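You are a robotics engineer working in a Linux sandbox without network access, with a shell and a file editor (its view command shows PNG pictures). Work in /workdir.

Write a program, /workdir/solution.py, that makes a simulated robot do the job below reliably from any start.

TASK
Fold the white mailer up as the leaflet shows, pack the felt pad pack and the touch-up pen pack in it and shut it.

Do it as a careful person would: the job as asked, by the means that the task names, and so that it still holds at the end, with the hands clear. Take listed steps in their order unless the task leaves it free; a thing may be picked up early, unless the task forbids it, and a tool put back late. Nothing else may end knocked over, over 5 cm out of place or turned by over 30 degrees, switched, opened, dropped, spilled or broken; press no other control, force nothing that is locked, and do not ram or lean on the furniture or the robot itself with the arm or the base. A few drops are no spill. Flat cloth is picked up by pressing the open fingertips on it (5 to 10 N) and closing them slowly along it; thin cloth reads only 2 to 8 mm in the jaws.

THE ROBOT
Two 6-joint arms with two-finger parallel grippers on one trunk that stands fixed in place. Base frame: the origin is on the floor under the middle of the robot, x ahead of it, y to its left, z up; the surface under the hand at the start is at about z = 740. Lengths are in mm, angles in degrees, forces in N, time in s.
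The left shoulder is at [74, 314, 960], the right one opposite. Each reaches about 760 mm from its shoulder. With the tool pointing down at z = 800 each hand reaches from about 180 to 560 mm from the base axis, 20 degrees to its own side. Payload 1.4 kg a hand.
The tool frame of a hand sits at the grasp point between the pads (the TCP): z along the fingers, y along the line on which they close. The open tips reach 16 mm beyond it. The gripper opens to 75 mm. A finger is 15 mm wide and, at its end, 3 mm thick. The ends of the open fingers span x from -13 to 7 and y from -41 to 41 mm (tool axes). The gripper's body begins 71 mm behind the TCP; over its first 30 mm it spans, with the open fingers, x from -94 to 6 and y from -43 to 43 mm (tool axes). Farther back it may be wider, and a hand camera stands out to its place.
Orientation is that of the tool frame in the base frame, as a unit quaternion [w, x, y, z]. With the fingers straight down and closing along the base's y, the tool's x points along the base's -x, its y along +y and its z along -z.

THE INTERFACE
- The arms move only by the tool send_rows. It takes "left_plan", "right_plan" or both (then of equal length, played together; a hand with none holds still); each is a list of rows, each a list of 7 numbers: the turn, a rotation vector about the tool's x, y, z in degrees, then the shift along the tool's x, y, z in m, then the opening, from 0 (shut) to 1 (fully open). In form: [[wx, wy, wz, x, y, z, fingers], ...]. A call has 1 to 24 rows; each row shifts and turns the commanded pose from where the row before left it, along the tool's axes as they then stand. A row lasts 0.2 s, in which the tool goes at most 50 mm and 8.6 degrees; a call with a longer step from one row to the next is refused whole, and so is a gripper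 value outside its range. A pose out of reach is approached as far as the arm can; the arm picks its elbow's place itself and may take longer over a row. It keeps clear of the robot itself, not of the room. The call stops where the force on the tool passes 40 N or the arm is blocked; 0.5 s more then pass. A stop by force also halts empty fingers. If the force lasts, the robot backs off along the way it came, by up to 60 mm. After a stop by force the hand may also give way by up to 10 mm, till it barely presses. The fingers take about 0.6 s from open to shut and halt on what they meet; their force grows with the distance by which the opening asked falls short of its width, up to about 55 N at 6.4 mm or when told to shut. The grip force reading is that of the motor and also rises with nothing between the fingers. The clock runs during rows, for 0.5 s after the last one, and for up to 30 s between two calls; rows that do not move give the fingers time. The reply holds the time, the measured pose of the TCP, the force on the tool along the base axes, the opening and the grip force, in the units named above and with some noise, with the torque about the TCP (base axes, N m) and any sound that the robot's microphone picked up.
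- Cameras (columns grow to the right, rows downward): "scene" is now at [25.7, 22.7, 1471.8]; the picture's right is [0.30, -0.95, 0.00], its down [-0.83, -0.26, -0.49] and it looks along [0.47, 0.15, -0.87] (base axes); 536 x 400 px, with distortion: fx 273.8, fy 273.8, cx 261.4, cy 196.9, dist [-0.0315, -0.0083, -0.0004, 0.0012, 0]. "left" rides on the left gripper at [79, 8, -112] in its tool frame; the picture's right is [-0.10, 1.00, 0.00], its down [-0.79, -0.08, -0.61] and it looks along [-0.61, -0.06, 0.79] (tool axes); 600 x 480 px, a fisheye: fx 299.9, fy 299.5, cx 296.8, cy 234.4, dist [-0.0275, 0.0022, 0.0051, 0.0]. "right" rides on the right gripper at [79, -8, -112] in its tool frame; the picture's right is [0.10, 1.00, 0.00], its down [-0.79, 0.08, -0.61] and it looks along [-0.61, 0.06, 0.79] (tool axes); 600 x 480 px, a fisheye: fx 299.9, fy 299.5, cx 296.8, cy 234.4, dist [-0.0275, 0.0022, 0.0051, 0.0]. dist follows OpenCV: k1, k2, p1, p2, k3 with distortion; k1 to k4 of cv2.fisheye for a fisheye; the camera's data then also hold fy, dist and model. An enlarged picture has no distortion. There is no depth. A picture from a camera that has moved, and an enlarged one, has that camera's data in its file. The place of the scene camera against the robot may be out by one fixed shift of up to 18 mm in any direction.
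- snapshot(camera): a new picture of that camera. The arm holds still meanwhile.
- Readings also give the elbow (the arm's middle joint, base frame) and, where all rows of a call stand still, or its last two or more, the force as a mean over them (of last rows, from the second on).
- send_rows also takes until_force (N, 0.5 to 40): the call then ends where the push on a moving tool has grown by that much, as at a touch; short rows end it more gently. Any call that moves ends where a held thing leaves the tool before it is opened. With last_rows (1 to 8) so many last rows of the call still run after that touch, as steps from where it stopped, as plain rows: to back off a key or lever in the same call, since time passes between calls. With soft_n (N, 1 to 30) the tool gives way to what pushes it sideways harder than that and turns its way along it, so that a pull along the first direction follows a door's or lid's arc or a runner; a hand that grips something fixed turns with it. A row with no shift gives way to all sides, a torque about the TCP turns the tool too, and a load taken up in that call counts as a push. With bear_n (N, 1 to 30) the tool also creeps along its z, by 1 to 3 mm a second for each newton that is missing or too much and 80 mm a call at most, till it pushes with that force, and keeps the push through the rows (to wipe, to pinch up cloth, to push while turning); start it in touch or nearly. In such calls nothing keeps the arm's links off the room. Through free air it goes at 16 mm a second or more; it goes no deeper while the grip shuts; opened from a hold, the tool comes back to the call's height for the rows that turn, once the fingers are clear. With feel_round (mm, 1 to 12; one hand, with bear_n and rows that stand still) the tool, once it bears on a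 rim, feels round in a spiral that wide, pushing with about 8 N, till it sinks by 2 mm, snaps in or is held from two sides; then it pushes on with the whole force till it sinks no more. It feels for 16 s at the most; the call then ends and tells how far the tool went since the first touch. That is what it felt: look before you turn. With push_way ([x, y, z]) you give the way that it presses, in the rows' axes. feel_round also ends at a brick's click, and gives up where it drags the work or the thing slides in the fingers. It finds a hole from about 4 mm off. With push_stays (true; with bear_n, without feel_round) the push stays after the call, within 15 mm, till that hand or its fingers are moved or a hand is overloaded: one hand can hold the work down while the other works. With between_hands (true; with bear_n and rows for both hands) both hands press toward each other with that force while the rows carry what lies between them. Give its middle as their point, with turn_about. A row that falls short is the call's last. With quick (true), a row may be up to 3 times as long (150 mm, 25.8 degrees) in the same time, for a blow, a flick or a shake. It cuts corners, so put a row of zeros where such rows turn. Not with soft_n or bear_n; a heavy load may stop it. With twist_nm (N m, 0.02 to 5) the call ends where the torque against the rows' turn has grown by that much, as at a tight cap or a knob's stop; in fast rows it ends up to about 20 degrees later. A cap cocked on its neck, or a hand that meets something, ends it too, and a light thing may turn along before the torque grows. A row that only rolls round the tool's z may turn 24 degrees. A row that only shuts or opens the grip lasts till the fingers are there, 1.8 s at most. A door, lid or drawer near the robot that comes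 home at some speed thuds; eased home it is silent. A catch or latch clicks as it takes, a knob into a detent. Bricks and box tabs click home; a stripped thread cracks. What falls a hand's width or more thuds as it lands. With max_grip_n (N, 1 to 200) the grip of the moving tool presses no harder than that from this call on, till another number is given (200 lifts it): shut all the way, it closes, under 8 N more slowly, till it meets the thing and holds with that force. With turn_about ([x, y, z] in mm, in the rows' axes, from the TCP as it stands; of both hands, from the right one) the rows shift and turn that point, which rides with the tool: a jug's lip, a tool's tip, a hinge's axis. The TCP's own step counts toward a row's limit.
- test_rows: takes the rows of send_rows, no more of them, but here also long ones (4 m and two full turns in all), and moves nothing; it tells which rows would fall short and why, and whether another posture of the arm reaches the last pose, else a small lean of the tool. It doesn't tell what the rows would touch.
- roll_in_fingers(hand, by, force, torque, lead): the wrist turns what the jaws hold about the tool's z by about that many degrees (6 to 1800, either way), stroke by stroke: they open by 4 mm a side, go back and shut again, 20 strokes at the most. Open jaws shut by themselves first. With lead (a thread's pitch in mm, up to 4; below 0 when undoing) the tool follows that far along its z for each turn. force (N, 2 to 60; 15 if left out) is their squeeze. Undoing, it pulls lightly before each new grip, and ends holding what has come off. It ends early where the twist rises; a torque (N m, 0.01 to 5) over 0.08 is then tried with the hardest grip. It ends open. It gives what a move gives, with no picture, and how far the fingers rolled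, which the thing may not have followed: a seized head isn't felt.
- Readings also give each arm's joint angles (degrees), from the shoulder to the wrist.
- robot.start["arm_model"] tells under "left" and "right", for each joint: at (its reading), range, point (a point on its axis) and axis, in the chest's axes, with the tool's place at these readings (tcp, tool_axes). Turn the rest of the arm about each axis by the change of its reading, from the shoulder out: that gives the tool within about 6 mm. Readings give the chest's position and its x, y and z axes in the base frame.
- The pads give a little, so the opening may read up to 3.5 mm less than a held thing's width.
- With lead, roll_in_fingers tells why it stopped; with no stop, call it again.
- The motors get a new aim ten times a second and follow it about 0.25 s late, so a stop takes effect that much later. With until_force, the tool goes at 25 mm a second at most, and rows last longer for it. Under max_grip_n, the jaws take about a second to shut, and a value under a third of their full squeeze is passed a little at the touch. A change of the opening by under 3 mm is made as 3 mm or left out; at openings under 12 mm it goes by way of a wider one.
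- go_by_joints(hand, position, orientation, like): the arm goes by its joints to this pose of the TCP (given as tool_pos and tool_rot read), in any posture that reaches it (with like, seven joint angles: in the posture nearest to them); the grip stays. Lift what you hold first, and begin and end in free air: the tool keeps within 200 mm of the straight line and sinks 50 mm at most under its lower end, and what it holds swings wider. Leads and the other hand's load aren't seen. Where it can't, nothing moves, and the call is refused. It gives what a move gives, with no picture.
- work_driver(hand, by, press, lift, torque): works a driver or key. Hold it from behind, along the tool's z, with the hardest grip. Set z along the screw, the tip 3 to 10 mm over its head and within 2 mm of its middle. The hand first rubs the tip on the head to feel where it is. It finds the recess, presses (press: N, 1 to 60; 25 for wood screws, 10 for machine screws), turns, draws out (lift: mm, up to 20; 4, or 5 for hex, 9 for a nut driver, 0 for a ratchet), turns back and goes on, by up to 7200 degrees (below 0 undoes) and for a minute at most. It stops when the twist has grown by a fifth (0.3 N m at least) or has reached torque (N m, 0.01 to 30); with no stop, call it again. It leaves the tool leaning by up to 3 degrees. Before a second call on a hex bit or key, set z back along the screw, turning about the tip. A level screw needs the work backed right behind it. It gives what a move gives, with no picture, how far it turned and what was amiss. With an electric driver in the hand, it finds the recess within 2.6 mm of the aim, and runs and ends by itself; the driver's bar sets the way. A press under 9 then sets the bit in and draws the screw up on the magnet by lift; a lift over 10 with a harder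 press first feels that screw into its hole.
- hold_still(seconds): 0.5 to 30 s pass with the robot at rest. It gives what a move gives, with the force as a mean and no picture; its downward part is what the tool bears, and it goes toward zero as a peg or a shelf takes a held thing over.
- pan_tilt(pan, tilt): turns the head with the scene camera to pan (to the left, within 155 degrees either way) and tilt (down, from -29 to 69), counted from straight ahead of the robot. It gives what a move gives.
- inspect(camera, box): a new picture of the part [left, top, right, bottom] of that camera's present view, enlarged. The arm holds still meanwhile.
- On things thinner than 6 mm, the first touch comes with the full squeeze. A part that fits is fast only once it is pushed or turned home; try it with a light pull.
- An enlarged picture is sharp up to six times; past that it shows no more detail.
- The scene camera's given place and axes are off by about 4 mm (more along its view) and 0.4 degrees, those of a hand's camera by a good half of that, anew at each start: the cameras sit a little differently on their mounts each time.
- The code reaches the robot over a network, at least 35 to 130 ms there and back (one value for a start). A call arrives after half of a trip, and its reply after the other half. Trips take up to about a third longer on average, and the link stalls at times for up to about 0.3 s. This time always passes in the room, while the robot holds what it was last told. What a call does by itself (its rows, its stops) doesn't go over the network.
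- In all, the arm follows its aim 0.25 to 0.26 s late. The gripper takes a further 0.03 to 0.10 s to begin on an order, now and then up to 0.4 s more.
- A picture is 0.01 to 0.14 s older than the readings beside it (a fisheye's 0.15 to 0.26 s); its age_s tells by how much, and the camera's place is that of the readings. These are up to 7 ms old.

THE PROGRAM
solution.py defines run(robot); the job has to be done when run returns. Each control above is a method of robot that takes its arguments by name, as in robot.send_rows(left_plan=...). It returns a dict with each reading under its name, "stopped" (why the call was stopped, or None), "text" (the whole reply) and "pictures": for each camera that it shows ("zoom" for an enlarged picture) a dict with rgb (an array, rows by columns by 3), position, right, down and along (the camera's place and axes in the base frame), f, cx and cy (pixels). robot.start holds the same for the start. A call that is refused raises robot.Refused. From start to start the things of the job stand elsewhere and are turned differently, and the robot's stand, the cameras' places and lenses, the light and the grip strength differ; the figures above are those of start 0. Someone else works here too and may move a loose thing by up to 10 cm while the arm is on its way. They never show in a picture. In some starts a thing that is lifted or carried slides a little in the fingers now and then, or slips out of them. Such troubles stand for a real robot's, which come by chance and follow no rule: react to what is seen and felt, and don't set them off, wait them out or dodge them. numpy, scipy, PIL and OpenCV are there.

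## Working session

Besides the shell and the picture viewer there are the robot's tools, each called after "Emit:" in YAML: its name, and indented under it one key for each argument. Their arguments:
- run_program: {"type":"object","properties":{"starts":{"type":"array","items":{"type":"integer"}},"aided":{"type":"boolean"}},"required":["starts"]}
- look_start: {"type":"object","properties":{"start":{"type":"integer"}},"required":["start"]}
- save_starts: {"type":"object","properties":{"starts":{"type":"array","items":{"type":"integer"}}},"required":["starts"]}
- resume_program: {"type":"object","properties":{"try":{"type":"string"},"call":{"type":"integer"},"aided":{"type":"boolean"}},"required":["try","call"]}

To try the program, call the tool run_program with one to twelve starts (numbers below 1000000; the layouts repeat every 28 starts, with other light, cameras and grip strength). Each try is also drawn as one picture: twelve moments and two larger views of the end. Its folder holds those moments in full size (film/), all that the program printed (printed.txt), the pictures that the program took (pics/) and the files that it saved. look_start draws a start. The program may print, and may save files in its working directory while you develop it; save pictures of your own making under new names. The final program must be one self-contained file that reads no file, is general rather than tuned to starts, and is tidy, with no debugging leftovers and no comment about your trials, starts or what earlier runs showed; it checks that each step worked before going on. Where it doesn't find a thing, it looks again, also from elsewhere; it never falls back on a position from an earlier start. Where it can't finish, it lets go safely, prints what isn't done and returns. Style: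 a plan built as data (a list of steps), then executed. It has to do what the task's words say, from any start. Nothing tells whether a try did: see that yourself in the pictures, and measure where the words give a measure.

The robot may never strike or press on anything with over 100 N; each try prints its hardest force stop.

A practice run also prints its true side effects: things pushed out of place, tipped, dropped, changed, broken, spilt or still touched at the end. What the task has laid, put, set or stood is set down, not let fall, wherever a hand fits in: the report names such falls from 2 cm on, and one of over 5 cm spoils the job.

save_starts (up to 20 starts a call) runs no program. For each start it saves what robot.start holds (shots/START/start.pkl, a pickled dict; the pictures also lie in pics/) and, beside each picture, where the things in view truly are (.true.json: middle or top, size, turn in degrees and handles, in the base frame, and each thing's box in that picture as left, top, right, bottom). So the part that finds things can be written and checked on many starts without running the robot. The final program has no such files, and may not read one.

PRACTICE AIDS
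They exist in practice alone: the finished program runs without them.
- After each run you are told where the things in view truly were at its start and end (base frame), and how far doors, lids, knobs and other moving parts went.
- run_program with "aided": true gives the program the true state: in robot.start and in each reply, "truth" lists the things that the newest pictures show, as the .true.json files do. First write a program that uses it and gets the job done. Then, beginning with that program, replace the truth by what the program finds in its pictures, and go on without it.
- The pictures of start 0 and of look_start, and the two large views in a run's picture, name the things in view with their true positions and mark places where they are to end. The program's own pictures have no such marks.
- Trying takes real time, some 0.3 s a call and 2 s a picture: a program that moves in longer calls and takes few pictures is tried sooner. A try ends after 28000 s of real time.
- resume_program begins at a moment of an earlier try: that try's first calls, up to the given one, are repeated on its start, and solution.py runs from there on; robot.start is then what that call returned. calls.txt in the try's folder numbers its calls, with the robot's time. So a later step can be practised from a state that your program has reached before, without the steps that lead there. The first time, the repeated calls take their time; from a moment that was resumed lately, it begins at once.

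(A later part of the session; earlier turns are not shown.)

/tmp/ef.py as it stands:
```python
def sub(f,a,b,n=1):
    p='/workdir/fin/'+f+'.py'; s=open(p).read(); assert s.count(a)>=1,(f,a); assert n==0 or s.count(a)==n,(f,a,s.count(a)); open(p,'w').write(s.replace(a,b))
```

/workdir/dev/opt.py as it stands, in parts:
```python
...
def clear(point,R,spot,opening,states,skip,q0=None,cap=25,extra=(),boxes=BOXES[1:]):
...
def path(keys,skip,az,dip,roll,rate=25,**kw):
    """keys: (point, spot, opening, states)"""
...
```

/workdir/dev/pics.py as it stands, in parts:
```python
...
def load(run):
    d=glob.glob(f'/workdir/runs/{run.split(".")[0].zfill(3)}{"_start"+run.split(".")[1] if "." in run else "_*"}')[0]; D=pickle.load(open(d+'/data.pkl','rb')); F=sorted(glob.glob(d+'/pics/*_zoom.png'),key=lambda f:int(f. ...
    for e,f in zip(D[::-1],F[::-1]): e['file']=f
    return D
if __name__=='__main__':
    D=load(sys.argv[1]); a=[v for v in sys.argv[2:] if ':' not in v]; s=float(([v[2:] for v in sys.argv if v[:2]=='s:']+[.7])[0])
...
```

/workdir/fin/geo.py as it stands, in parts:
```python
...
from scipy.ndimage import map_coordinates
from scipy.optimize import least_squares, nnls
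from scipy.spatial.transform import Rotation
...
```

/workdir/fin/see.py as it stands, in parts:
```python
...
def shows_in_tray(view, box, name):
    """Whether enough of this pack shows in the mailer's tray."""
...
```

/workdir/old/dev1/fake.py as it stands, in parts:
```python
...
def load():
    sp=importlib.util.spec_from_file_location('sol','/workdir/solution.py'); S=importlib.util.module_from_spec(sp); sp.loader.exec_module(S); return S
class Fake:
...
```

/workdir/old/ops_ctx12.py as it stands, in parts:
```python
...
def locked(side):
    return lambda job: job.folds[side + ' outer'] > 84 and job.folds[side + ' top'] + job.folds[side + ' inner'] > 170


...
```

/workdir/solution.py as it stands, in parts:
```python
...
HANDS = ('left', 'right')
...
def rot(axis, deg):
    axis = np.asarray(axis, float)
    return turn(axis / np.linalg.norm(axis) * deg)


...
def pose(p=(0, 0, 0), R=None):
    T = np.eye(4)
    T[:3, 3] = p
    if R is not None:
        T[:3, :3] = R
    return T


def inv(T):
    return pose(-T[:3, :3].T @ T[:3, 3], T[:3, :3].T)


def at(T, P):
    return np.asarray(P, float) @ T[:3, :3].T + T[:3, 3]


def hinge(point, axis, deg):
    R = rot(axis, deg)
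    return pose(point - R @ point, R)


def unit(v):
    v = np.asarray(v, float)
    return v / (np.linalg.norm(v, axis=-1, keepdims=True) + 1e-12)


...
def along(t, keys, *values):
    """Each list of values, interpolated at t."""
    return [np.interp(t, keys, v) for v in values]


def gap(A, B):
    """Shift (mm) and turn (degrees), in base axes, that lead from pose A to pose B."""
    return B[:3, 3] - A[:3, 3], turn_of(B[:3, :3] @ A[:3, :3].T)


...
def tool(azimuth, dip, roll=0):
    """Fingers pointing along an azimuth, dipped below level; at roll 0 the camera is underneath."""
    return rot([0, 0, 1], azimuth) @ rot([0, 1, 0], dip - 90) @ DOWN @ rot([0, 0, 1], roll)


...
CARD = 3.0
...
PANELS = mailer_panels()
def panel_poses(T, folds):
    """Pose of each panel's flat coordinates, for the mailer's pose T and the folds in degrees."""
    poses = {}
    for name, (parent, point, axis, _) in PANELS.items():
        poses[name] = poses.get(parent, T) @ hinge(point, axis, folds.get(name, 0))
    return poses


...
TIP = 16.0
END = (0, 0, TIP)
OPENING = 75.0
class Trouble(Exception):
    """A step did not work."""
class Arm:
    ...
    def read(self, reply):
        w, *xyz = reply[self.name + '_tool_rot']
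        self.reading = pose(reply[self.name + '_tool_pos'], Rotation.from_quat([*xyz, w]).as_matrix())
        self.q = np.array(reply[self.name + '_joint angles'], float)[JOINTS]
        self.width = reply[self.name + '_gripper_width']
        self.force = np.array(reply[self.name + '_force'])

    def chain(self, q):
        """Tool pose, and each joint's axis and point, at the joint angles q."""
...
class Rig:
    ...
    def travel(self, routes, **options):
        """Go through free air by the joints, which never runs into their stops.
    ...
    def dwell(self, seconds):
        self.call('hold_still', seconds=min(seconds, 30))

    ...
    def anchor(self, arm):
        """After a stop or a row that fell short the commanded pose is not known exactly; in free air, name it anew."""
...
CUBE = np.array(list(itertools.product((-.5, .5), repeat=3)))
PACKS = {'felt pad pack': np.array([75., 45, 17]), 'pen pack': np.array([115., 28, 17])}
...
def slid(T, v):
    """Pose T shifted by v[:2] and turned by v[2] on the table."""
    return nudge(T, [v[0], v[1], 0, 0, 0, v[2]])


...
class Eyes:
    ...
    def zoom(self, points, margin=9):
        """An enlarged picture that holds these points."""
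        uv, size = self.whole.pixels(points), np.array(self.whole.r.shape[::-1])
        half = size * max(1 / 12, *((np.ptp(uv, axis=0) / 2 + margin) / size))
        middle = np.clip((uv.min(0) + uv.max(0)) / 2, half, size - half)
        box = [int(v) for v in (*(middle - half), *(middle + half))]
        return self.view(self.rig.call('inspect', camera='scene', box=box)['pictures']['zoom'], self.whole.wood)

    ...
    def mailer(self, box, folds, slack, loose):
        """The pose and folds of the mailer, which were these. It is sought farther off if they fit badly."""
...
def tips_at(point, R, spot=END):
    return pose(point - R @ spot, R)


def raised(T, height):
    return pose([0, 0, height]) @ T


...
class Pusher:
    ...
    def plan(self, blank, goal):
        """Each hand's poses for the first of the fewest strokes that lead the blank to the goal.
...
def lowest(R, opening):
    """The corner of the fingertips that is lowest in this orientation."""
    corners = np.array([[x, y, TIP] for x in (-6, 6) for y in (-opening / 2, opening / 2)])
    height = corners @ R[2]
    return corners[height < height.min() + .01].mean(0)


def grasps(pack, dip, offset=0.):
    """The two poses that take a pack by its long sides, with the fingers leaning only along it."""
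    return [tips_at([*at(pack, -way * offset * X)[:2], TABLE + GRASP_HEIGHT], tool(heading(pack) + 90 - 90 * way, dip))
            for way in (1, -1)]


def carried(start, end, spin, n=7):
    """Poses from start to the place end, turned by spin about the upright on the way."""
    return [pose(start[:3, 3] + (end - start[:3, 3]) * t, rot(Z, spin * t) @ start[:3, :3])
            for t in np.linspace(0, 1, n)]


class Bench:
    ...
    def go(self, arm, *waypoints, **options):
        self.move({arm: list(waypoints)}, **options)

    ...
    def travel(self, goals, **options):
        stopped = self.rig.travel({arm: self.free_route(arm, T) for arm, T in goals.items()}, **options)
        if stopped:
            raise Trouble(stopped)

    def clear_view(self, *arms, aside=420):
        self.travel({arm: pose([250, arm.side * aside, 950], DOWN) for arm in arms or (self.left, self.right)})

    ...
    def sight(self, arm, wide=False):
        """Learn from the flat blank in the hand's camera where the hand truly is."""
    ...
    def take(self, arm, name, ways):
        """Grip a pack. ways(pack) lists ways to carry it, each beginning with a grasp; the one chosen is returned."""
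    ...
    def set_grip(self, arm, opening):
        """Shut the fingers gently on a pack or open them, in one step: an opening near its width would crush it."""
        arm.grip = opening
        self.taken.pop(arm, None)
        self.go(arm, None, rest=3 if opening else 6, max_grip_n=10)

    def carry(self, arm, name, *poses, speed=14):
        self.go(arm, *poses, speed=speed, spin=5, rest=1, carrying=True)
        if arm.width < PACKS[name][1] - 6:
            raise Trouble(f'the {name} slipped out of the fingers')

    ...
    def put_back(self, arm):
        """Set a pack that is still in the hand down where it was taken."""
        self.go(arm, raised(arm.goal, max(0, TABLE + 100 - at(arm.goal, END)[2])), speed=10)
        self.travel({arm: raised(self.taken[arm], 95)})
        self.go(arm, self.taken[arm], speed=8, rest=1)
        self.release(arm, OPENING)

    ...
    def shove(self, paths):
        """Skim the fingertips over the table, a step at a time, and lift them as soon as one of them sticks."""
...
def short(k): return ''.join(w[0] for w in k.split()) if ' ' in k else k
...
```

```bash
cd /workdir/fin && cat > ops.py <<'E'


# ---------------------------------------------------------------- folding and packing
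MIRROR = np.diag([1., -1, 1, 1])
BACK_CREASE = np.array([51.5, 0, 0])
# Where the fingertips set a pack down: x, y, z, how far from its middle they hold it, and their lean away from the lid.
BERTHS = {'felt pad pack': (17, 43, 16, 20, 16), 'pen pack': (-16, 20, 22, 24, 9)}
# The folds of a side whose tab has clicked home.
LOCKED = {'outer': 90, 'top': 81, 'inner': 98, 'front ear': 90, 'back ear': 90}
# Where the fingertips hold the card down: x, y, their azimuth, dip and roll, and their opening.
HOLDS = {'back wall': (103, -10, (-88, 46, 0), 0), 'rear of floor': (22, 52, (-88, 46, 0), 0),
         'side of floor': (-5, 76, (-81, 42, 15), 0), 'flap': (0, 165, (-90, 46, 0), 70),
         'tray': (-5, 24, (-60, 52, 0), 0)}
# At these angles of an ear: the azimuth, dip and roll that keep the hand off the wing and the walls.
EAR_TURNS = {'front': ([-30, 30, 90, 150, 176], [-60, -70, -80, -99, -102], [48, 48, 48, 37, 34.5], [0, 0, 0, -3, -12]),
             'back': ([-35, 60, 90, 120, 176], [-42, -70, -70, -70, -52], [32, 32, 32, 28, 24], [-92] * 5)}


def swung(panel, deg, point):
    """Where a point of the flat blank gets to when this panel's crease is folded."""
    return at(hinge(*PANELS[panel][1:3], deg), point)


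class Job(Bench):
    """Poses and forces are written for the left hand, in the mailer's frame; the right hand mirrors them."""

    def __init__(self, robot):
        super().__init__(robot)
        self.holds = {self.left: None, self.right: None}
        self.folds, self.loose, self.locked, self.packed = dict.fromkeys(PANELS, 0.), {}, set(), set()

    # ---- how the mailer stands
    def slack(self):
        """The creases that may give a little while others are worked on."""
        folds = self.folds
        walls = [wall for wall in ('front', 'back') if folds[wall] > 20 and len(self.locked) < 2]
        flaps = [f'{side} {wall} ear' for side in HANDS for wall in walls]
        if folds['back'] > 42:
            flaps += ['left wing', 'right wing', 'lid']
        tuck = ['tuck'] if folds['tuck'] > 30 or 'lid' in self.holds.values() else []
        return walls + [name for name in flaps if folds[name] < 60] + tuck

    def look(self, **loose):
        """See where the mailer lies and how far its creases are folded."""
        self.box, self.folds = self.eyes.mailer(self.box, self.folds, self.slack(), loose or self.loose)
        self.locked = {side for side in self.locked if self.folds[side + ' outer'] > 82}
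        for side in self.locked:
            self.folds.update({f'{side} {name}': angle for name, angle in LOCKED.items()})
        if len(self.locked) == 2:
            self.folds.update(front=89.5, back=89.5)

    def see_packs(self):
        view = self.eyes.zoom(at(self.box, CUBE * [150, 230, 120]))
        self.packed = {name for name in PACKS if shows_in_tray(view, self.box, name)}
        self.log(str(self.packed))

    def frame(self, panel, folds=()):
        """A panel's pose in the mailer's frame, with these folds in place of the ones seen."""
        return panel_poses(np.eye(4), {**self.folds, **dict(folds)})[panel]

    def flap_height(self, side):
        return at(self.frame(side + ' inner'), [0, 213 if side == 'left' else -213, 0])[2]

    def is_shut(self):
        """Whether the lid lies level, with the tuck inside the front wall."""
        return self.folds['lid'] >= 86 and at(self.frame('tuck'), [240, 0, 0])[0] > -54

    # ---- moving about the mailer and holding it
    def way(self, arm, point, R, spot=END, push=(0, 0, 0), grip=None):
        """The waypoint at which this spot of the hand lies at this point."""
        M = MIRROR if arm.side < 0 else np.eye(4)
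        return self.box @ M @ tips_at(point, R, spot) @ M, grip, list((self.box @ M)[:3, :3] @ push)

    def sweep(self, arm, way, start, end, force, most, stride=18):
        """Push a panel round its crease, never far ahead of it, and the harder the more the fingertip lags."""
        angles = np.arange(start - 10, end + 20, 2.)
        tips = np.array([at(way(a)[0], END) for a in angles])
        reached, tired = start, 0
        while reached < end - 3 and tired < 3:
            aim = min(reached + stride, end + 4)
            self.go(arm, (way(aim)[0], way(aim - 10, force=force)[2]), speed=7, rest=1)
            before, reached = reached, angles[np.linalg.norm(tips - at(arm.now, END), axis=1).argmin()]
            tired += force >= most and reached < before + 4
            force = np.clip(force + np.clip(.13 * (aim - reached), -1, 2), 1, most)

    def stand_by(self, arm):
        return self.way(arm, [-60, 230, 130], tool(-60, 55))

    def leave(self, arm, opening=None, rise=12):
        """Let go, draw the hand back along its fingers and take it to the side of the mailer."""
        self.go(arm, [0, 0, 0], opening, speed=14)
        T = raised(arm.goal, rise)
        _, y, z = at(inv(self.box) @ T, END)
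        back = np.clip(min((105 - z) / -T[2, 2], 240 - y * arm.side), 0, 130)
        self.go(arm, T, T @ pose([0, 0, -back]), speed=14)
        self.go(arm, self.stand_by(arm), speed=25)
        self.rig.anchor(arm)
        self.holds[arm] = None

    def leave_holds(self):
        for arm in self.holds:
            if self.holds[arm]:
                self.leave(arm)

    def recover(self):
        """After a mishap, set down what is in the hands and take both off whatever they touch."""
        for arm in self.holds:
            if arm in self.taken and arm.width > 15:
                self.put_back(arm)
            elif self.box is not None and np.linalg.norm(at(arm.now, END) - self.box[:3, 3]) < 270:
                self.leave(arm, 30 if arm.grip < arm.width - 1.5 else None)
            self.holds[arm] = None
        if self.calibrations > 1:
            self.look()

    def press(self, arm, name):
        """Hold the card down with the fingertips, and see where it then lies."""
        other = self.other(arm)
        for each in (arm, other) if name == 'tray' else (arm,):
            if self.holds[each]:
                self.leave(each)
        x, y, angles, opening = HOLDS[name]
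        R = tool(*angles)
        T, _, push = self.way(arm, [x, y, CARD / 2], R, lowest(R, opening), (0, 0, -24))
        self.holds[arm] = name
        self.go(arm, (raised(T, 25) @ pose([0, 0, -100]), opening), raised(T, 25))
        self.go(arm, T, push, speed=8, rest=1)
        self.log('held')
        if name != 'back wall':
            self.folds['floor'] = 0
        if self.holds[other]:
            self.leave(other)
        self.look()

    def hold(self, arm, name):
        """Hold the mailer down. If it has been pushed off its place, draw it back under the fingertips."""
        if self.holds[arm] != name:
            self.press(arm, name)
        for _ in range(3):
            off = gap(self.box, self.place)[0]
            if name == 'flap' or np.linalg.norm(off) < 14:
                return
            push = list(arm.push)
            self.go(arm, [0, 0, -8], (pose(off) @ arm.goal, list(2.5 * unit(off) - 8 * Z)), speed=5, rest=2)
            moved = (at(arm.now, END) - at(arm.goal, END)) * (X + Y)
            self.go(arm, (pose(moved) @ arm.goal, [0, 0, -8]), push, rest=1)
            self.box = pose(off + moved) @ self.box
            self.log('drawn')
            self.look()

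    def hold_wall(self, arm):
        """Pinch the front wall."""
        def wall(y, z, opening, force=0.):
            return self.way(arm, [-51.5, y, z], tool(-90, 31), (6, 0, TIP), (0, 0, -force), opening)
        if self.holds[self.other(arm)]:
            self.let_go(self.other(arm))
            self.look()
        if self.holds[arm] != 'front wall':
            self.holds[arm] = 'front wall'
            self.go(arm, wall(150, 120, 24), wall(90, 85, 24), wall(52, 46, 24), speed=14)
            self.go(arm, wall(52, 46, 0), wall(52, 46, 0, 3), rest=3, max_grip_n=40)
            self.log('hold')
            self.look()

    def hold_lid(self, arm):
        """Pinch the upright lid just over its crease."""
        def lid(y, height, opening, force=0., azimuth=-90, dip=26):
            F = self.frame('lid')
            R = F[:3, :3] @ rot(Y, 90) @ tool(azimuth, dip)
            return self.way(arm, at(F, [109.5 + height, y, 0]), R, (6, 0, TIP), (0, 0, -force), opening)
        if self.holds[arm] != 'lid':
            self.travel({each: self.way(each, [-20, 200, 150], tool(-80, 45))[0] for each in self.holds})
            self.holds[arm] = 'lid'
            self.go(arm, self.way(arm, [-10, 175, 125], tool(-80, 38)), lid(150, 56, 50, azimuth=-83, dip=32),
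                    lid(110, 40, 50, azimuth=-86, dip=29), lid(64, 22, 44), speed=16)
            self.go(arm, lid(64, 22, 0), lid(64, 22, 0, 4), rest=3, max_grip_n=45)
            self.log('hold')
            self.look()

    def let_go(self, arm):
        """Open the fingers that pinch the lid or the front wall, and draw them back."""
        opening, back, swing = (44, 85, 6 * arm.side) if self.holds[arm] == 'lid' else (24, 70, 0)
        self.holds[arm] = None
        self.go(arm, [0, 0, 0], opening, speed=14)
        self.go(arm, slid(arm.goal @ pose([0, 0, -back]), [0, 0, swing]), speed=14)

    # ---- the front and the back wall
    def tilt_floor(self, arm):
        """Push the front edge toward the back crease till it rises: the floor stays a little tilted."""
        R = rot(Y, -6 - 2 * self.tries) @ tool(-90, 62)
        spot = lowest(R, OPENING)

        def tip(x, z, push=(0, 0, 0)):
            return self.way(arm, [x, 45, z], R, spot, push, OPENING)

        def edge(a, force, radius=160.5):
            x, _, z = at(hinge(BACK_CREASE, Y, a), [51.5 - radius, 0, -1.4])
            return tip(x, z, rot(Y, a) @ [force, 0, min(1, a / 10)])
        self.go(arm, tip(-120, 70), tip(-119, 9), rest=2)
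        self.sight(arm)
        self.press(self.other(arm), 'back wall')
        self.go(arm, tip(-113, -1.4), [0, 0, -7], speed=4, rest=1)
        self.go(arm, tip(-109, -1.4, (12, 0, -7)), speed=1, rest=1)
        self.log('pushed', arm)
        for a in (0, 1, 2, 4):
            self.go(arm, edge(a, 8.5), speed=7, rest=1)
        self.log('edge', arm)
        self.go(arm, *[edge(a, 8.5) for a in (6, 10, 16, 22, 27)], speed=7)
        self.log('V', True)
        self.go(arm, edge(20, 6), edge(12, 6), edge(9, 0, 172), speed=7)
        self.log('off', True)

    def front_way(self, arm, a, radius=46, force=0., lean=None, opening=40):
        """The front fingertip on the outside of the front wall, when that stands at this angle."""
        lean = np.interp(a, [95, 125], [25, 5]) if lean is None else lean
        return self.way(arm, swung('front', a, [-51.5 - radius, 62, -1.5]), rot(Y, -lean) @ tool(-90, 62),
                        (6, -opening / 2, TIP), rot(Y, a) @ [0, 0, force], opening)

    def raise_front(self, arm):
        """Tilt the floor about the back crease, pinch the front wall and keep it up while the floor goes down."""
        def ramp(tilt, radius, opening=56, z=0):
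            point = at(hinge(BACK_CREASE, Y, tilt), [51.5 - radius, 55, z - 1.5])
            return self.way(arm, point, rot(Y, -30) @ tool(-90, 62), (6, -opening / 2, TIP), grip=opening)

        def pinch(a, tilt, force=0.):
            point = at(hinge(BACK_CREASE, Y, tilt), [-51.5, 55, 0]) + rot(Y, a) @ [-36, 0, 0]
            return self.way(arm, point, rot(Y, a - 90) @ tool(-90, 62), (6, 0, TIP), (0, 0, -force), 0)
        self.travel({each: self.stand_by(each)[0] for each in self.holds})
        if self.folds['back'] + self.folds['floor'] < 8:
            self.tilt_floor(arm)
        else:
            self.press(self.other(arm), 'back wall')
            self.go(arm, ramp(7, 190, z=90))
        self.go(arm, ramp(7, 176), ramp(2, 170), ramp(2.2, 154), speed=6)
        self.log('in')
        self.go(arm, *[ramp(a, *along(a, [5, 30, 58], [151, 148, 139], [56, 44, 16])) for a in (*range(5, 54, 8), 58)],
                speed=8, rest=2)
        self.go(arm, pinch(59, 59), speed=4, rest=4)
        self.log('pinch', True)
        self.go(arm, *[pinch(a, a) for a in (70, 80, 88)], speed=8, rest=10)
        self.log('V', True)
        self.go(arm, pinch(75, 75), pinch(60, 60), pinch(60, 48), speed=9)
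        self.leave(self.other(arm))
        self.go(arm, *[pinch(60, tilt, 2) for tilt in range(40, -1, -10)], speed=9, rest=1)
        self.go(arm, *[pinch(a, 0, 3) for a in (70, 80, 90, 100, 106)], speed=6, rest=1)
        self.log('up', True)
        self.press(self.other(arm), 'rear of floor')
        self.go(arm, self.front_way(arm, 100, 40, lean=-10, opening=20),
                *[self.front_way(arm, a) for a in range(90, 39, -10)], speed=8)
        self.leave(arm)

    def push_front(self, arm):
        """Card springs back, so a wall is first laid almost onto the floor and kept there a while."""
        front = functools.partial(self.front_way, arm)
        self.hold(self.other(arm), 'rear of floor')
        start, end = self.folds['front'] - 14, 152
        self.go(arm, front(start + 15, 125), front(start, 80), front(start))
        self.go(arm, *[front(a, force=np.interp(a, [start, 100, 136, end], [0, 3, 3.5, 7]))
                       for a in np.linspace(start, end, 12)], speed=6, rest=3)
        self.log('front', True)
        self.rig.dwell(30)
        self.log('front')
        self.go(arm, *map(front, np.linspace(end, 60, 10)), speed=8)
        self.leave(arm)

    def push_back(self, arm, hold, end):
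        """The same for the back wall, with the fingers laid behind the lid."""
        def peg(a, force=0., y=None):
            y = y or np.interp(a, [35, 70], [98, 68])
            radius = np.interp(a, [60, 100, 140], [110, 105, 48])
            azimuth, dip, below = along(a, [10, 90, 165], [-65, -85, -75], [24, 24, 35],
                                        [9 + (122 - min(y, 98)) * .8, 8, 8])
            R = tool(azimuth + max(y - 98, 0) / 5, dip, -90)
            return self.way(arm, swung('back', a, [51.5 + radius, y, -below]), R, END, rot(Y, -a) @ [0, 0, force], 0)
        self.hold(self.other(arm), hold)
        start = max(self.folds['back'] - 14, 18)
        self.go(arm, self.way(arm, [30, 200, 110], tool(-75, 45, -45), grip=0), raised(peg(start + 20, y=185)[0], 10),
                peg(start, y=160))
        self.go(arm, peg(start), speed=12)
        self.log('under')
        self.go(arm, *[peg(a, 1.5) for a in np.linspace(start, end, 14)], speed=11, rest=2)
        self.log('back', True)
        if end > 140:
            self.go(arm, peg(end, 6), rest=2)
        self.rig.dwell(30 if end > 140 else 10)
        self.log('back')
        self.go(arm, *map(peg, np.linspace(end, .4 * end - 2, 10)), speed=12)
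        self.leave(arm, rise=0)

    def spread_wing(self, arm):
        """A wing that leans in would catch the side flap, so pinch it and twist it back."""
        def wing(a, opening=0):
            point = at(self.frame('left wing', {'left wing': a}), [176, 117, 0])
            return self.way(arm, point, rot(Z, a) @ tool(-90, 54), grip=opening)
        self.hold(self.other(arm), 'flap' if self.holds[self.other(arm)] == 'flap' else 'tray')
        start = self.folds[arm.name + ' wing']
        self.go(arm, (wing(start)[0] @ pose([0, 0, -65]), 44))
        self.go(arm, wing(start, 44), wing(start), speed=12, rest=2, max_grip_n=30)
        self.go(arm, *map(wing, np.linspace(start, -17 - 6 * self.tries, 5)), speed=5, rest=5)
        self.log('spread', True)
        self.go(arm, wing(0), speed=5)
        self.leave(arm, 44)

    # ---- the ears
    def fold_ear(self, arm, wall):
        """Lay an ear against the inside of its wall, from where it springs back to square."""
        end = 1 if wall == 'back' else -1

        def ear(a, radius=37., force=0.):
            x, y, _ = swung(wall, self.folds[wall], swung(f'left {wall} ear', a, [end * 67.5, 89.5 + radius, -7]))
            R = tool(*along(a, *EAR_TURNS[wall]))
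            return self.way(arm, [x, y, 16], R, END, rot(Z, end * a) @ [-end * force, 0, 0], 0)
        self.hold(self.other(arm), 'tray')
        start = self.folds[f'{arm.name} {wall} ear'] - 20
        self.go(arm, (ear(start, 70)[0] @ pose([0, 0, -80]), 0))
        self.go(arm, ear(start, 70), ear(start), speed=10, rest=1)
        self.log('at')
        self.go(arm, *[ear(a, force=1.5 + self.tries) for a in np.linspace(start, 180, 11)], speed=8, rest=3)
        self.log('ear', True)
        self.rig.dwell(1 + 10 * self.tries)
        self.go(arm, *map(ear, range(160, 59, -20)), speed=10)
        self.log('off')
        self.leave(arm)

    def square_wall(self, arm, wall):
        """Pinch an ear and press it down onto the floor, which stands its wall upright."""
        end, dip, follow = (1, 41, 1) if wall == 'back' else (-1, 66, -.5)

        def ear(a, opening=0, force=0., short=0.):
            F = self.frame(f'left {wall} ear', {wall: a, f'left {wall} ear': 96})
            R = rot(Y, follow * (93 - a)) @ tool(0, dip)
            return self.way(arm, at(F, [end * 84, 119, 0]) - short * R[:, 2], R, END, (0, 0, -force), opening)
        self.leave_holds()
        start, above = self.folds[wall], self.way(arm, [-60, 150, 130], tool(-25, 58))[0]
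        self.go(arm, (above, 34), ear(start, 34, short=65))
        self.go(arm, ear(start, 34), ear(start), speed=10, rest=3, max_grip_n=25)
        self.log('pinched', True)
        self.go(arm, *[ear(a, force=5) for a in np.linspace(start, 93, 4)], ear(93, force=11 + 3 * self.tries),
                speed=4, rest=4)
        self.log('pressed', True)
        self.rig.dwell(3 + 10 * self.tries)
        self.go(arm, ear(90), ear(90, 30), ear(90, 30, short=65), speed=10)
        self.go(arm, above, self.stand_by(arm), max_grip_n=200)

    # ---- the side walls
    def flap_way(self, arm, y, z, lean, opening=0, finger=0, force=(0, 0), x=-8):
        """finger: 1 for the outer fingertip, -1 for the inner one, 0 for the middle between them."""
        spot = (6, finger * opening / 2, TIP)
        return self.way(arm, [x, y, z], rot(X, -lean) @ tool(0, 64), spot, (0, *force), opening)

    def lift_flap(self, arm):
        """Push a side flap's edge toward its creases and carry it up, so that it stays off the table."""
        tips = functools.partial(self.flap_way, arm)

        def edge(y, z, force=(0, 0)):
            return tips(y, z, (18, 10, 26)[self.tries % 3], OPENING, 1, force, -25)

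        def bent(a, force=9.5):
            _, y, z = rot(X, a) @ [0, 61, -1.4]
            return edge(152 + y, z, (rot(X, .85 * a) @ [0, -force, 0])[1:])
        self.hold(self.other(arm), 'tray')
        self.go(arm, tips(215, 120, 20), edge(228, 50))
        self.go(arm, edge(222, 10), rest=1)
        self.go(arm, edge(218, -1.4), edge(218, -1.4, (0, -6)), speed=4, rest=2)
        self.go(arm, edge(213, -1.4, (-10, -6)), speed=2, rest=3)
        self.go(arm, edge(213, -1.4, (-10, -16)), rest=2)
        self.log('touch', arm)
        self.go(arm, edge(213, -1.4, (-9.5, -1)), rest=2)
        for a in (0, 4, 8, 12):
            self.go(arm, bent(a), speed=5, rest=1)
        self.log('edge', arm)
        self.go(arm, *map(bent, (18, 24, 30)), speed=5, rest=6)
        self.go(arm, *map(bent, range(36, 67, 6)), edge(165, 54, (-5, -2)), speed=5, rest=3)
        self.log('lifted', arm)
        self.go(arm, bent(60, 0), bent(48, 0), edge(225, 50), speed=6)
        self.go(arm, edge(262, 62), tips(262, 62, 30), speed=14)

    def roll_flap(self, arm):
        """Push the outer wall up and keep it there with the outer finger while the inner one curls the flap down
        inside. Then pinch both walls, rock the inner one upright and press its tab into the slot."""
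        tips = functools.partial(self.flap_way, arm)

        def peg(a):
            radius, inward = along(a, [6, 30, 50], [161, 153, 140], [3, 1.5, 0])
            _, y, z = swung('left outer', a, [0, radius, 0])
            return tips(y, z, 58, force=(rot(X, a) @ [0, -inward, 2])[1:])
        self.hold(self.other(arm), 'tray')
        self.go(arm, tips(245, 45, 30), tips(228, 9, 58), tips(185, 5, 58), speed=12)
        self.go(arm, tips(163, 3, 58, force=(-4, -1.5)), speed=6, rest=2)
        self.log('under')
        self.go(arm, *map(peg, (8, 14, 20, 26)), speed=4, rest=1)
        self.log('26')
        self.go(arm, *map(peg, range(31, 88, 8)), speed=7, rest=2)
        self.log('up', True)
        self.go(arm, tips(102, 46, 58, 16, 1, (-2, 0)), tips(98, 46, 56, 28, 1, (-2, 0)),
                tips(97, 46, 48, 48, 1, (-2, 0)), speed=4, rest=1)
        self.log('open', True)
        self.go(arm, tips(55, 72, 28, 51, -1, (-1.5, -2)), tips(53, 59, 14, 52, -1, (0, -3)), speed=5, rest=1)
        self.log('over', True)
        self.go(arm, tips(53, 46, 10, 48, -1, (0, -3)), tips(58, 32, 6, 39, -1, (0, -2)),
                tips(68, 22, 3, 27, -1, (0, -1)), speed=4, rest=1)
        self.log('down', True)
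        self.go(arm, tips(86, 22, 0), rest=2, max_grip_n=25)
        self.log('pinch')
        for lean, pull in ((12, 4), (18, 6), (24, 8), (24, 10)):
            if arm.width > 15.5 or lean > 12:
                self.go(arm, tips(88, 25, lean, force=(0, pull)), rest=2)
                self.log('rock')
            self.go(arm, tips(89, 24, 0, force=(0, pull)), rest=3)
            self.log('pull')
            if arm.width < 12:
                break
        self.rig.heard.clear()
        for force in (16, 24, 30, 34):
            self.go(arm, tips(88, 22, 0, force=(0, -force)), rest=3)
            self.log('push')
            if 'click' in self.rig.heard:
                self.locked.add(arm.name)
                break
        self.go(arm, [0, 0, 0])
        self.go(arm, tips(89, 20, 0, 30), tips(89, 85, 0, 30), speed=10, rest=1)
        self.leave(arm)

    # ---- the packs
    def pack_in(self, name, arm):
        """Set a pack on the floor of the tray, clear of where the wings and the tuck will come down."""
        (x, y, z, offset, lean), width = BERTHS[name], PACKS[name][1]

        def over(x, y, z, lean=lean, opening=0):
            return self.way(arm, [x, y, z], rot(Y, -lean) @ tool(-90, 70), (0, -opening / 2, TIP))[0]

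        def ways(pack):
            for grasp in grasps(pack, 70, offset):
                end = beside[:3, 3] * (X + Y) + grasp[:3, 3] * Z
                for extra in (0, -360 * arm.side):
                    yield carried(grasp, end, gap(grasp, beside)[1][2] + extra, 9)
        beside = over(-15, 215, 22, 0)
        self.leave_holds()
        self.clear_view()
        if self.tries:
            self.see_packs()
        if name in self.packed:
            return
        way = self.take(arm, name, ways)
        self.carry(arm, name, *[raised(T, 18) for T in way])
        self.carry(arm, name, over(-15, 215, 86, 4), over(-12, y + 10, 86, 6), over(x / 2 - 8, y, 58, lean / 2 + 3),
                   over(x - 3, y, 38))
        self.log('in')
        self.carry(arm, name, over(x - 2, y, z + 9), over(x, y, z), speed=4)
        self.log('set', True)
        self.set_grip(arm, width + 7)
        if name == 'felt pad pack':
            # The pack has tipped flat: the front fingertip slides it to the back wall, to make room for the other.
            self.go(arm, *[(over(x, y - offset, 12, 19, opening), opening)
                           for x, opening in ((-9, 50), (10, 35), (2, 35))], speed=5)
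            self.log('shove', True)
        self.go(arm, over(x - lean / 4, y, 42), speed=8, max_grip_n=200)
        self.go(arm, over(-12, y, 70, 8), over(-15, y + 40, 100, 6), over(-30, 215, 120, 0), speed=10)
        self.look()
        self.see_packs()

    # ---- the lid
    def fold_tuck(self, arm):
        """Push the tuck over, almost onto the lid, while the other hand holds that."""
        def tuck(a, radius=None, force=0., y=15):
            F = self.frame('tuck', {'tuck': a})
            point = at(F, [208.4 + (radius or np.interp(a, [90, 150], [45, 39])), y, -6])
            R = tool(*along(a, [-20, 40, 90, 160], [-78, -80, -80, -68], [34, 38, 48, 50]))
            return self.way(arm, point, R, END, F[:3, 2] * force, 0)
        self.hold_lid(self.other(arm))
        start = self.folds['tuck'] - 8
        self.go(arm, self.way(arm, [20, 150, 195], tool(-76, 34), grip=0), tuck(start - 18, y=95), tuck(start - 18))
        self.go(arm, tuck(start, force=1), speed=7)
        self.sweep(arm, tuck, start, 165, 4, 10)
        self.log('tuck', True)
        if self.tries:
            self.rig.dwell(10 * self.tries)
        self.go(arm, *map(tuck, range(140, 59, -20)), tuck(50, 60), speed=10)

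    def fold_wing(self, arm):
        """Lay a wing against the inside of the lid, from where it springs back to square."""
        def wing(a, radius=36, force=0.):
            F = self.frame('left wing', {'left wing': a})
            R = tool(*along(a, [0, 170], [-76, -45], [28, 24], [0, 40]))
            return self.way(arm, at(F, [149.5, 81 + radius, -7]), R, END, F[:3, 2] * force, 0)
        (self.hold_lid if arm is self.right else self.hold_wall)(self.other(arm))
        start = self.folds[arm.name + ' wing'] - 22
        self.go(arm, self.way(arm, [15, 175, 145], tool(-76, 38), grip=0), wing(start, 75), wing(start))
        self.sweep(arm, wing, start, 178, 2, 7, 26)
        self.rig.dwell(5 + 15 * self.tries)
        self.log('wing')
        self.go(arm, *[wing(a, force=1) for a in range(160, 99, -20)], wing(80), speed=6)
        self.log('back')
        self.go(arm, wing(60), wing(60, 80), speed=8)

    def wedge(self, arm, lid, tuck, slack, force, lift=0.):
        """The front fingertip on the tuck, and the rear finger behind the corner between tuck and lid."""
        radius, lean = along(lid, [0, 17, 30, 70], [40, 40, 38, 22], [6, 22, 25, 25])
        F, R = self.frame('lid', {'lid': lid}), rot(Y, -lean)
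        front = at(self.frame('tuck', {'lid': lid, 'tuck': tuck}), [208.4 + radius, 20, -1.5])
        to_corner = (at(F, [209.9, 20, -1.5]) - front) @ R[:, 0]
        to_lid = (at(inv(F), front)[2] + 1.5) / -(F[:3, 2] @ R[:, 0])
        opening = min(max(to_corner, to_lid) + slack, OPENING)
        return self.way(arm, front + lift * R[:, 2], R @ tool(-90, np.interp(tuck, [60, 100], [48, 56])),
                        (6, -opening / 2, TIP), (0, 0, -force), opening)

    def tuck_in(self, arm):
        """Bring the lid down with its corner wedged between the fingers, so the tuck stays bent till it is inside."""
        holder = self.other(arm)
        if self.folds['lid'] < 15:
            self.hold_wall(holder)
        lid, tuck = self.folds['lid'], self.folds['tuck']
        self.go(arm, self.way(arm, [-10, 140, 175], tool(-80, 42)),
                self.way(arm, [25 - lid, 110, 190], tool(-90, 42), grip=52))
        self.go(arm, self.wedge(arm, lid, tuck - 10, 12, 0, 14), rest=1)
        self.go(arm, *[self.wedge(arm, lid, a, *along(a, [85, 115], [12, 2], [1, 2]))
                       for a in np.linspace(tuck - 10, 115, 5)], speed=5, rest=1)
        self.log('wedge')
        aim = lid
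        for _ in range(7):
            aims = np.linspace(aim, min(aim + 22, 73), 4)[1:]
            self.go(arm, *[self.wedge(arm, a, 115, 1, 2.5) for a in aims], speed=6, rest=1)
            self.log('lid %d' % aims[-1])
            if self.holds[holder] and aims[-1] > 15:
                self.let_go(holder)
            self.look(lid=range(int(lid) - 12, int(aims[-1]) + 14, 3), tuck=range(95, 141, 9))
            lid = self.folds['lid']
            aim = min(aims[-1], lid + 4)
            if aims[-1] > 72 and lid > 60:
                return
            if np.linalg.norm(gap(self.box, self.place)[0]) > 60:
                break
        raise Trouble('the lid does not follow the fingers')

    def shut_lid(self, arm):
        """Press the lid home with the rear fingertip, which stays where it lay in the wedge."""
        def top(lid, force, lean=5., lift=0.):
            point = at(self.frame('lid', {'lid': lid}), [109.5 + radius, 20, -1.5]) + lift * Z
            return self.way(arm, point, rot(Y, -lean) @ tool(-90, 58), (6, 30, TIP), (0, 0, -force), 60)

        def from_crease():
            return at(inv(self.box @ self.frame('lid')) @ arm.now, [6, arm.side * arm.width / 2, TIP])[0] - 109.5
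        lid, radius = self.folds['lid'], 72
        if lid < 64:
            self.tuck_in(arm)
            lid, radius = self.folds['lid'], np.clip(from_crease(), 55, 80)
        else:
            self.go(arm, self.way(arm, [-30, 120, 140], tool(-85, 50), grip=60), top(lid, 0, lift=25))
        self.go(arm, top(lid + 3, 3, 15), speed=4, rest=2)
        self.log('open u=%d' % radius)
        self.look(lid=range(55, 93, 3), tuck=range(70, 121, 10))
        radius = np.clip(from_crease(), 50, 85)
        self.go(arm, top(max(lid, 82), 3, 10), top(90, 4), speed=4, rest=2)
        self.log('down', True)
        self.go(arm, top(90, min(26 + 4 * self.tries, 36)), rest=4)
        self.log('press')
        self.go(arm, top(90, 0), top(90, 0, lift=12), speed=4)
        self.log('ease')
        for each in (arm, self.other(arm)):
            self.leave(each)
E
cat > /tmp/e3.py <<'E'
import sys; sys.path.insert(0,'/tmp')
from ef import sub
sub('geo','import heapq\n','import functools\nimport heapq\n')
sub('main',"('side of floor', 98)","('left', 'side of floor', 98)")
sub('main',"('flap', 158)","('left', 'flap', 158)")
sub('main',"# loose: the angles at which the creases that a step works on may stand after it. done: the check of its result.","# done: the check of a step's result. loose: the angles at which the creases that it works on may stand after it.")
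sub('aided',"self.eyes.agreement","self.rig.q")
sub('aided',"def short(k)","Rig.log=lambda s,q:setattr(s,'q',q)\ndef short(k)")
sub('aided'," F{a.force.round()}"," F{np.round(self.rig.reply.get(a.name+'_force',0))}")
sub('aided',"e.rig=rig;","e.rig=rig; e.gaze=(0,60);")
E
python /tmp/e3.py
cat > mk.py <<'E'
"""mk.py final | mk.py [run number] [first step] [last step] [state]: build the final or the shadow program"""
import sys,glob,base64,zlib,pickle,re
def source(names): return ''.join(open(f'/workdir/fin/{n}.py').read() for n in names)
def final(): return re.sub(r'(?m)^ *(self|job)(\.rig)?\.log\(.*\n','',source(('geo','arm','see','track','push','prep','ops','main')))
if __name__=='__main__':
    a=sys.argv[1:]
    if a[0]=='final': s=final()
    else:
        run=a[0]; first=int(a[1]) if len(a)>1 else 0; last=int(a[2]) if len(a)>2 else 99; st=''
        if run!='-':
            f=glob.glob(f'/workdir/runs/{run.split(".")[0].zfill(3)}{"_start"+run.split(".")[1] if "." in run else ""}{"" if "." in run else "_*"}/state{a[3] if len(a)>3 else first}.pkl')[0]; raw=open(f,'rb').read(); st=base64.b64encode(zlib.compress(raw)).decode(); print(f.split('/')[-2],'call',pickle.loads(raw)['calls'])
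        s=source(('geo','arm','see','track','dbg','push','prep','ops','main','aided'))+f'STATE={st!r}; FIRST={first}; LAST={last}; VERBOSE=False; PICS=True\n'
    compile(s,'s','exec'); open('/workdir/solution.py','w').write(s)
E
cat > same.py <<'E'
"""rows of the dev build and of the final build, with a perfect robot and stubbed sight"""
import sys,pickle,numpy as np,mk,ast,builtins,re
old=''.join(open(f'/workdir/dev/{n}.py').read() for n in('geo','arm','flat','see','track','push','prep','ops','main'))
AFTER={6:dict(front=55,back=40),7:dict(front=84),8:dict(back=50),9:dict(back=85),10:{'left wing':-3},11:{'right wing':-2},12:{'left front ear':95},13:{'left back ear':95},14:{'right front ear':95},15:{'right back ear':95},24:dict(tuck=80),25:{'right wing':90},26:{'left wing':90}}
def rows(src,tries):
    g={}; exec(src,g); out=[]
    class Robot: start=pickle.load(open('/workdir/shots/6/start.pkl','rb'))
    Job,Rig=g['Job'],g['Rig']; job=Job(Robot); job.box=g['on_table'](440,24,1); job.place=g['on_table'](436,20); job.leaflet=np.array([540.,-170]); job.edge=200; job.tries=tries
    job.packs={'felt pad pack':g['on_table'](420,-250,40,748.5),'pen pack':g['on_table'](420,330,70,748.5)}
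    def call(self,c,**k):
        out.append((step,c,k))
        for a in self.arms.values(): a.q=a.goal_q; a.reading=a.chain(a.q)[0]; a.width=a.grip or held
        return {'stopped':None}
    Rig.call=call; Rig.snapshot=lambda s,a:None; Job.log=lambda *a:0; Job.sight=lambda s,a,**k:a.sightings.append(0) or True; Job.see_packs=lambda s:0
    Job.find_blank=lambda s,*a,**k:0; Job.find_pack=lambda s,n,a:s.packs[n]; Job.pack_in_hand_view=lambda s,a,n:s.packs[n]; Job.hand_view=lambda s,a:0; g['spot_pack']=lambda v,n:job.packs[n]
    def look(s,**k):
        out.append((step,'look',{'slack':s.slack(),**k}))
        if 'lid' in k: s.folds['lid']=k['lid'][-1]-12
    Job.look=look
    for step,st in list(enumerate(g['PLAN']))[1:]:
        held={2:45,22:45,3:28,23:28}.get(step,0)
        if step==4:
            p=g['Pusher']((job.left,job.right),job.edge,job.leaflet,{}).plan(g['on_table'](400,90,50),job.place,25); job.travel({a:g['raised'](q[0],50) for a,q in p.items()}); job.shove(p); continue
        st.action(job,*[job.rig.arms.get(w,w) for w in st.arguments]); job.folds.update(AFTER.get(step,{}))
    return out
for tries in(0,1):
    A,B=rows(old,tries),rows(mk.final(),tries); bad=0
    for a,b in zip(A,B):
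        ok=a[:2]==b[:2] and a[2].keys()==b[2].keys() and all(np.shape(v)==np.shape(b[2][k]) and np.allclose(v,b[2][k],atol=1e-6) if k.endswith('plan') or k in('position','orientation','like') else v==b[2][k] for k,v in a[2].items())
        if not ok and bad<3: print('differs',a[0],a[1],b[1],list(a[2]),list(b[2]))
        bad+=not ok
    print(len(A),len(B),'bad',bad)
s=mk.final(); t=ast.parse(s); words=re.findall(r'\w+',s)
defs={n.name for n in ast.walk(t) if isinstance(n,(ast.FunctionDef,ast.ClassDef))}|{n.id for n in ast.walk(t) if isinstance(n,ast.Name) and isinstance(n.ctx,ast.Store)}|{n.attr for n in ast.walk(t) if isinstance(n,ast.Attribute) and isinstance(n.ctx,ast.Store)}|{n.arg for n in ast.walk(t) if isinstance(n,ast.arg)}|{(a.asname or a.name) for n in ast.walk(t) if isinstance(n,(ast.Import,ast.ImportFrom)) for a in n.names}
print('once',[d for d in defs if words.count(d)==1])
print('undefined',{n.id for n in ast.walk(t) if isinstance(n,ast.Name)}-defs-set(dir(builtins)))
print('long',[i+1 for i,l in enumerate(s.split('\n')) if len(l)>120],'lines',s.count('\n'))
E
OMP_NUM_THREADS=1 python same.py
```

```text
391 391 bad 0
392 392 bad 0
once ['nnls']
undefined {'trouble'}
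long [] lines 1959
```

```bash
cd /workdir/fin && sed -i 's/import least_squares, nnls/import least_squares/' geo.py && python mk.py final && grep -n "log\|pickle\|open(" ../solution.py | head; cp ../solution.py ../old/final_a.py
tail -75 ../solution.py | head -30
```

```text
506:    return cv2.morphologyEx(image, cv2.MORPH_CLOSE, np.ones((size, size)))
511:    return cv2.morphologyEx(image, cv2.MORPH_OPEN, np.ones((size, size)))


def pack(name, hand):
    return Step(f'pack the {name}', Job.pack_in, (name, hand), lambda job: name in job.packed)


def spread(side):
    return Step(f'bend the {side} wing back', Job.spread_wing, (side,), lambda job: job.folds[side + ' wing'] < 6,
                {side + ' wing': range(-30, 40, 3)})


def side_wall(side):
    outer, top, inner = (f'{side} {name}' for name in ('outer', 'top', 'inner'))
    return [Step(f'lift the {side} flap', Job.lift_flap, (side,), lambda job: job.flap_height(side) > 14,
                 {top: range(0, 50, 6), inner: range(0, 40, 8), outer: range(0, 20, 6)}),
            Step(f'roll the {side} flap over', Job.roll_flap, (side,), lambda job: side in job.locked,
                 {outer: range(0, 91, 9), top: range(0, 91, 16), inner: range(0, 101, 20)})]


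PLAN = [
    Step('find the mailer', Job.survey, (), lambda job: job.place is not None),
    Step('calibrate the arms', Job.calibrate, (), lambda job: job.calibrations > 0),
    park('felt pad pack', 'right'),
    park('pen pack', 'left'),
    Step('slide the mailer between the hands', Job.slide_blank, (), Job.in_place),
    Step('calibrate the arms there', Job.calibrate, (), lambda job: job.calibrations > 1),
    Step('raise the front wall', Job.raise_front, ('right',), lambda job: job.folds['front'] >= 30,
         {'front': range(0, 120, 5), 'back': range(0, 50, 10), 'floor': range(0, 45, 10)}),
    fold('fold the front wall up', Job.push_front, ('right',), 'front', 78, (20, 120)),
    fold('raise the back wall', Job.push_back, ('left', 'side of floor', 98), 'back', 44, (10, 110)),
```

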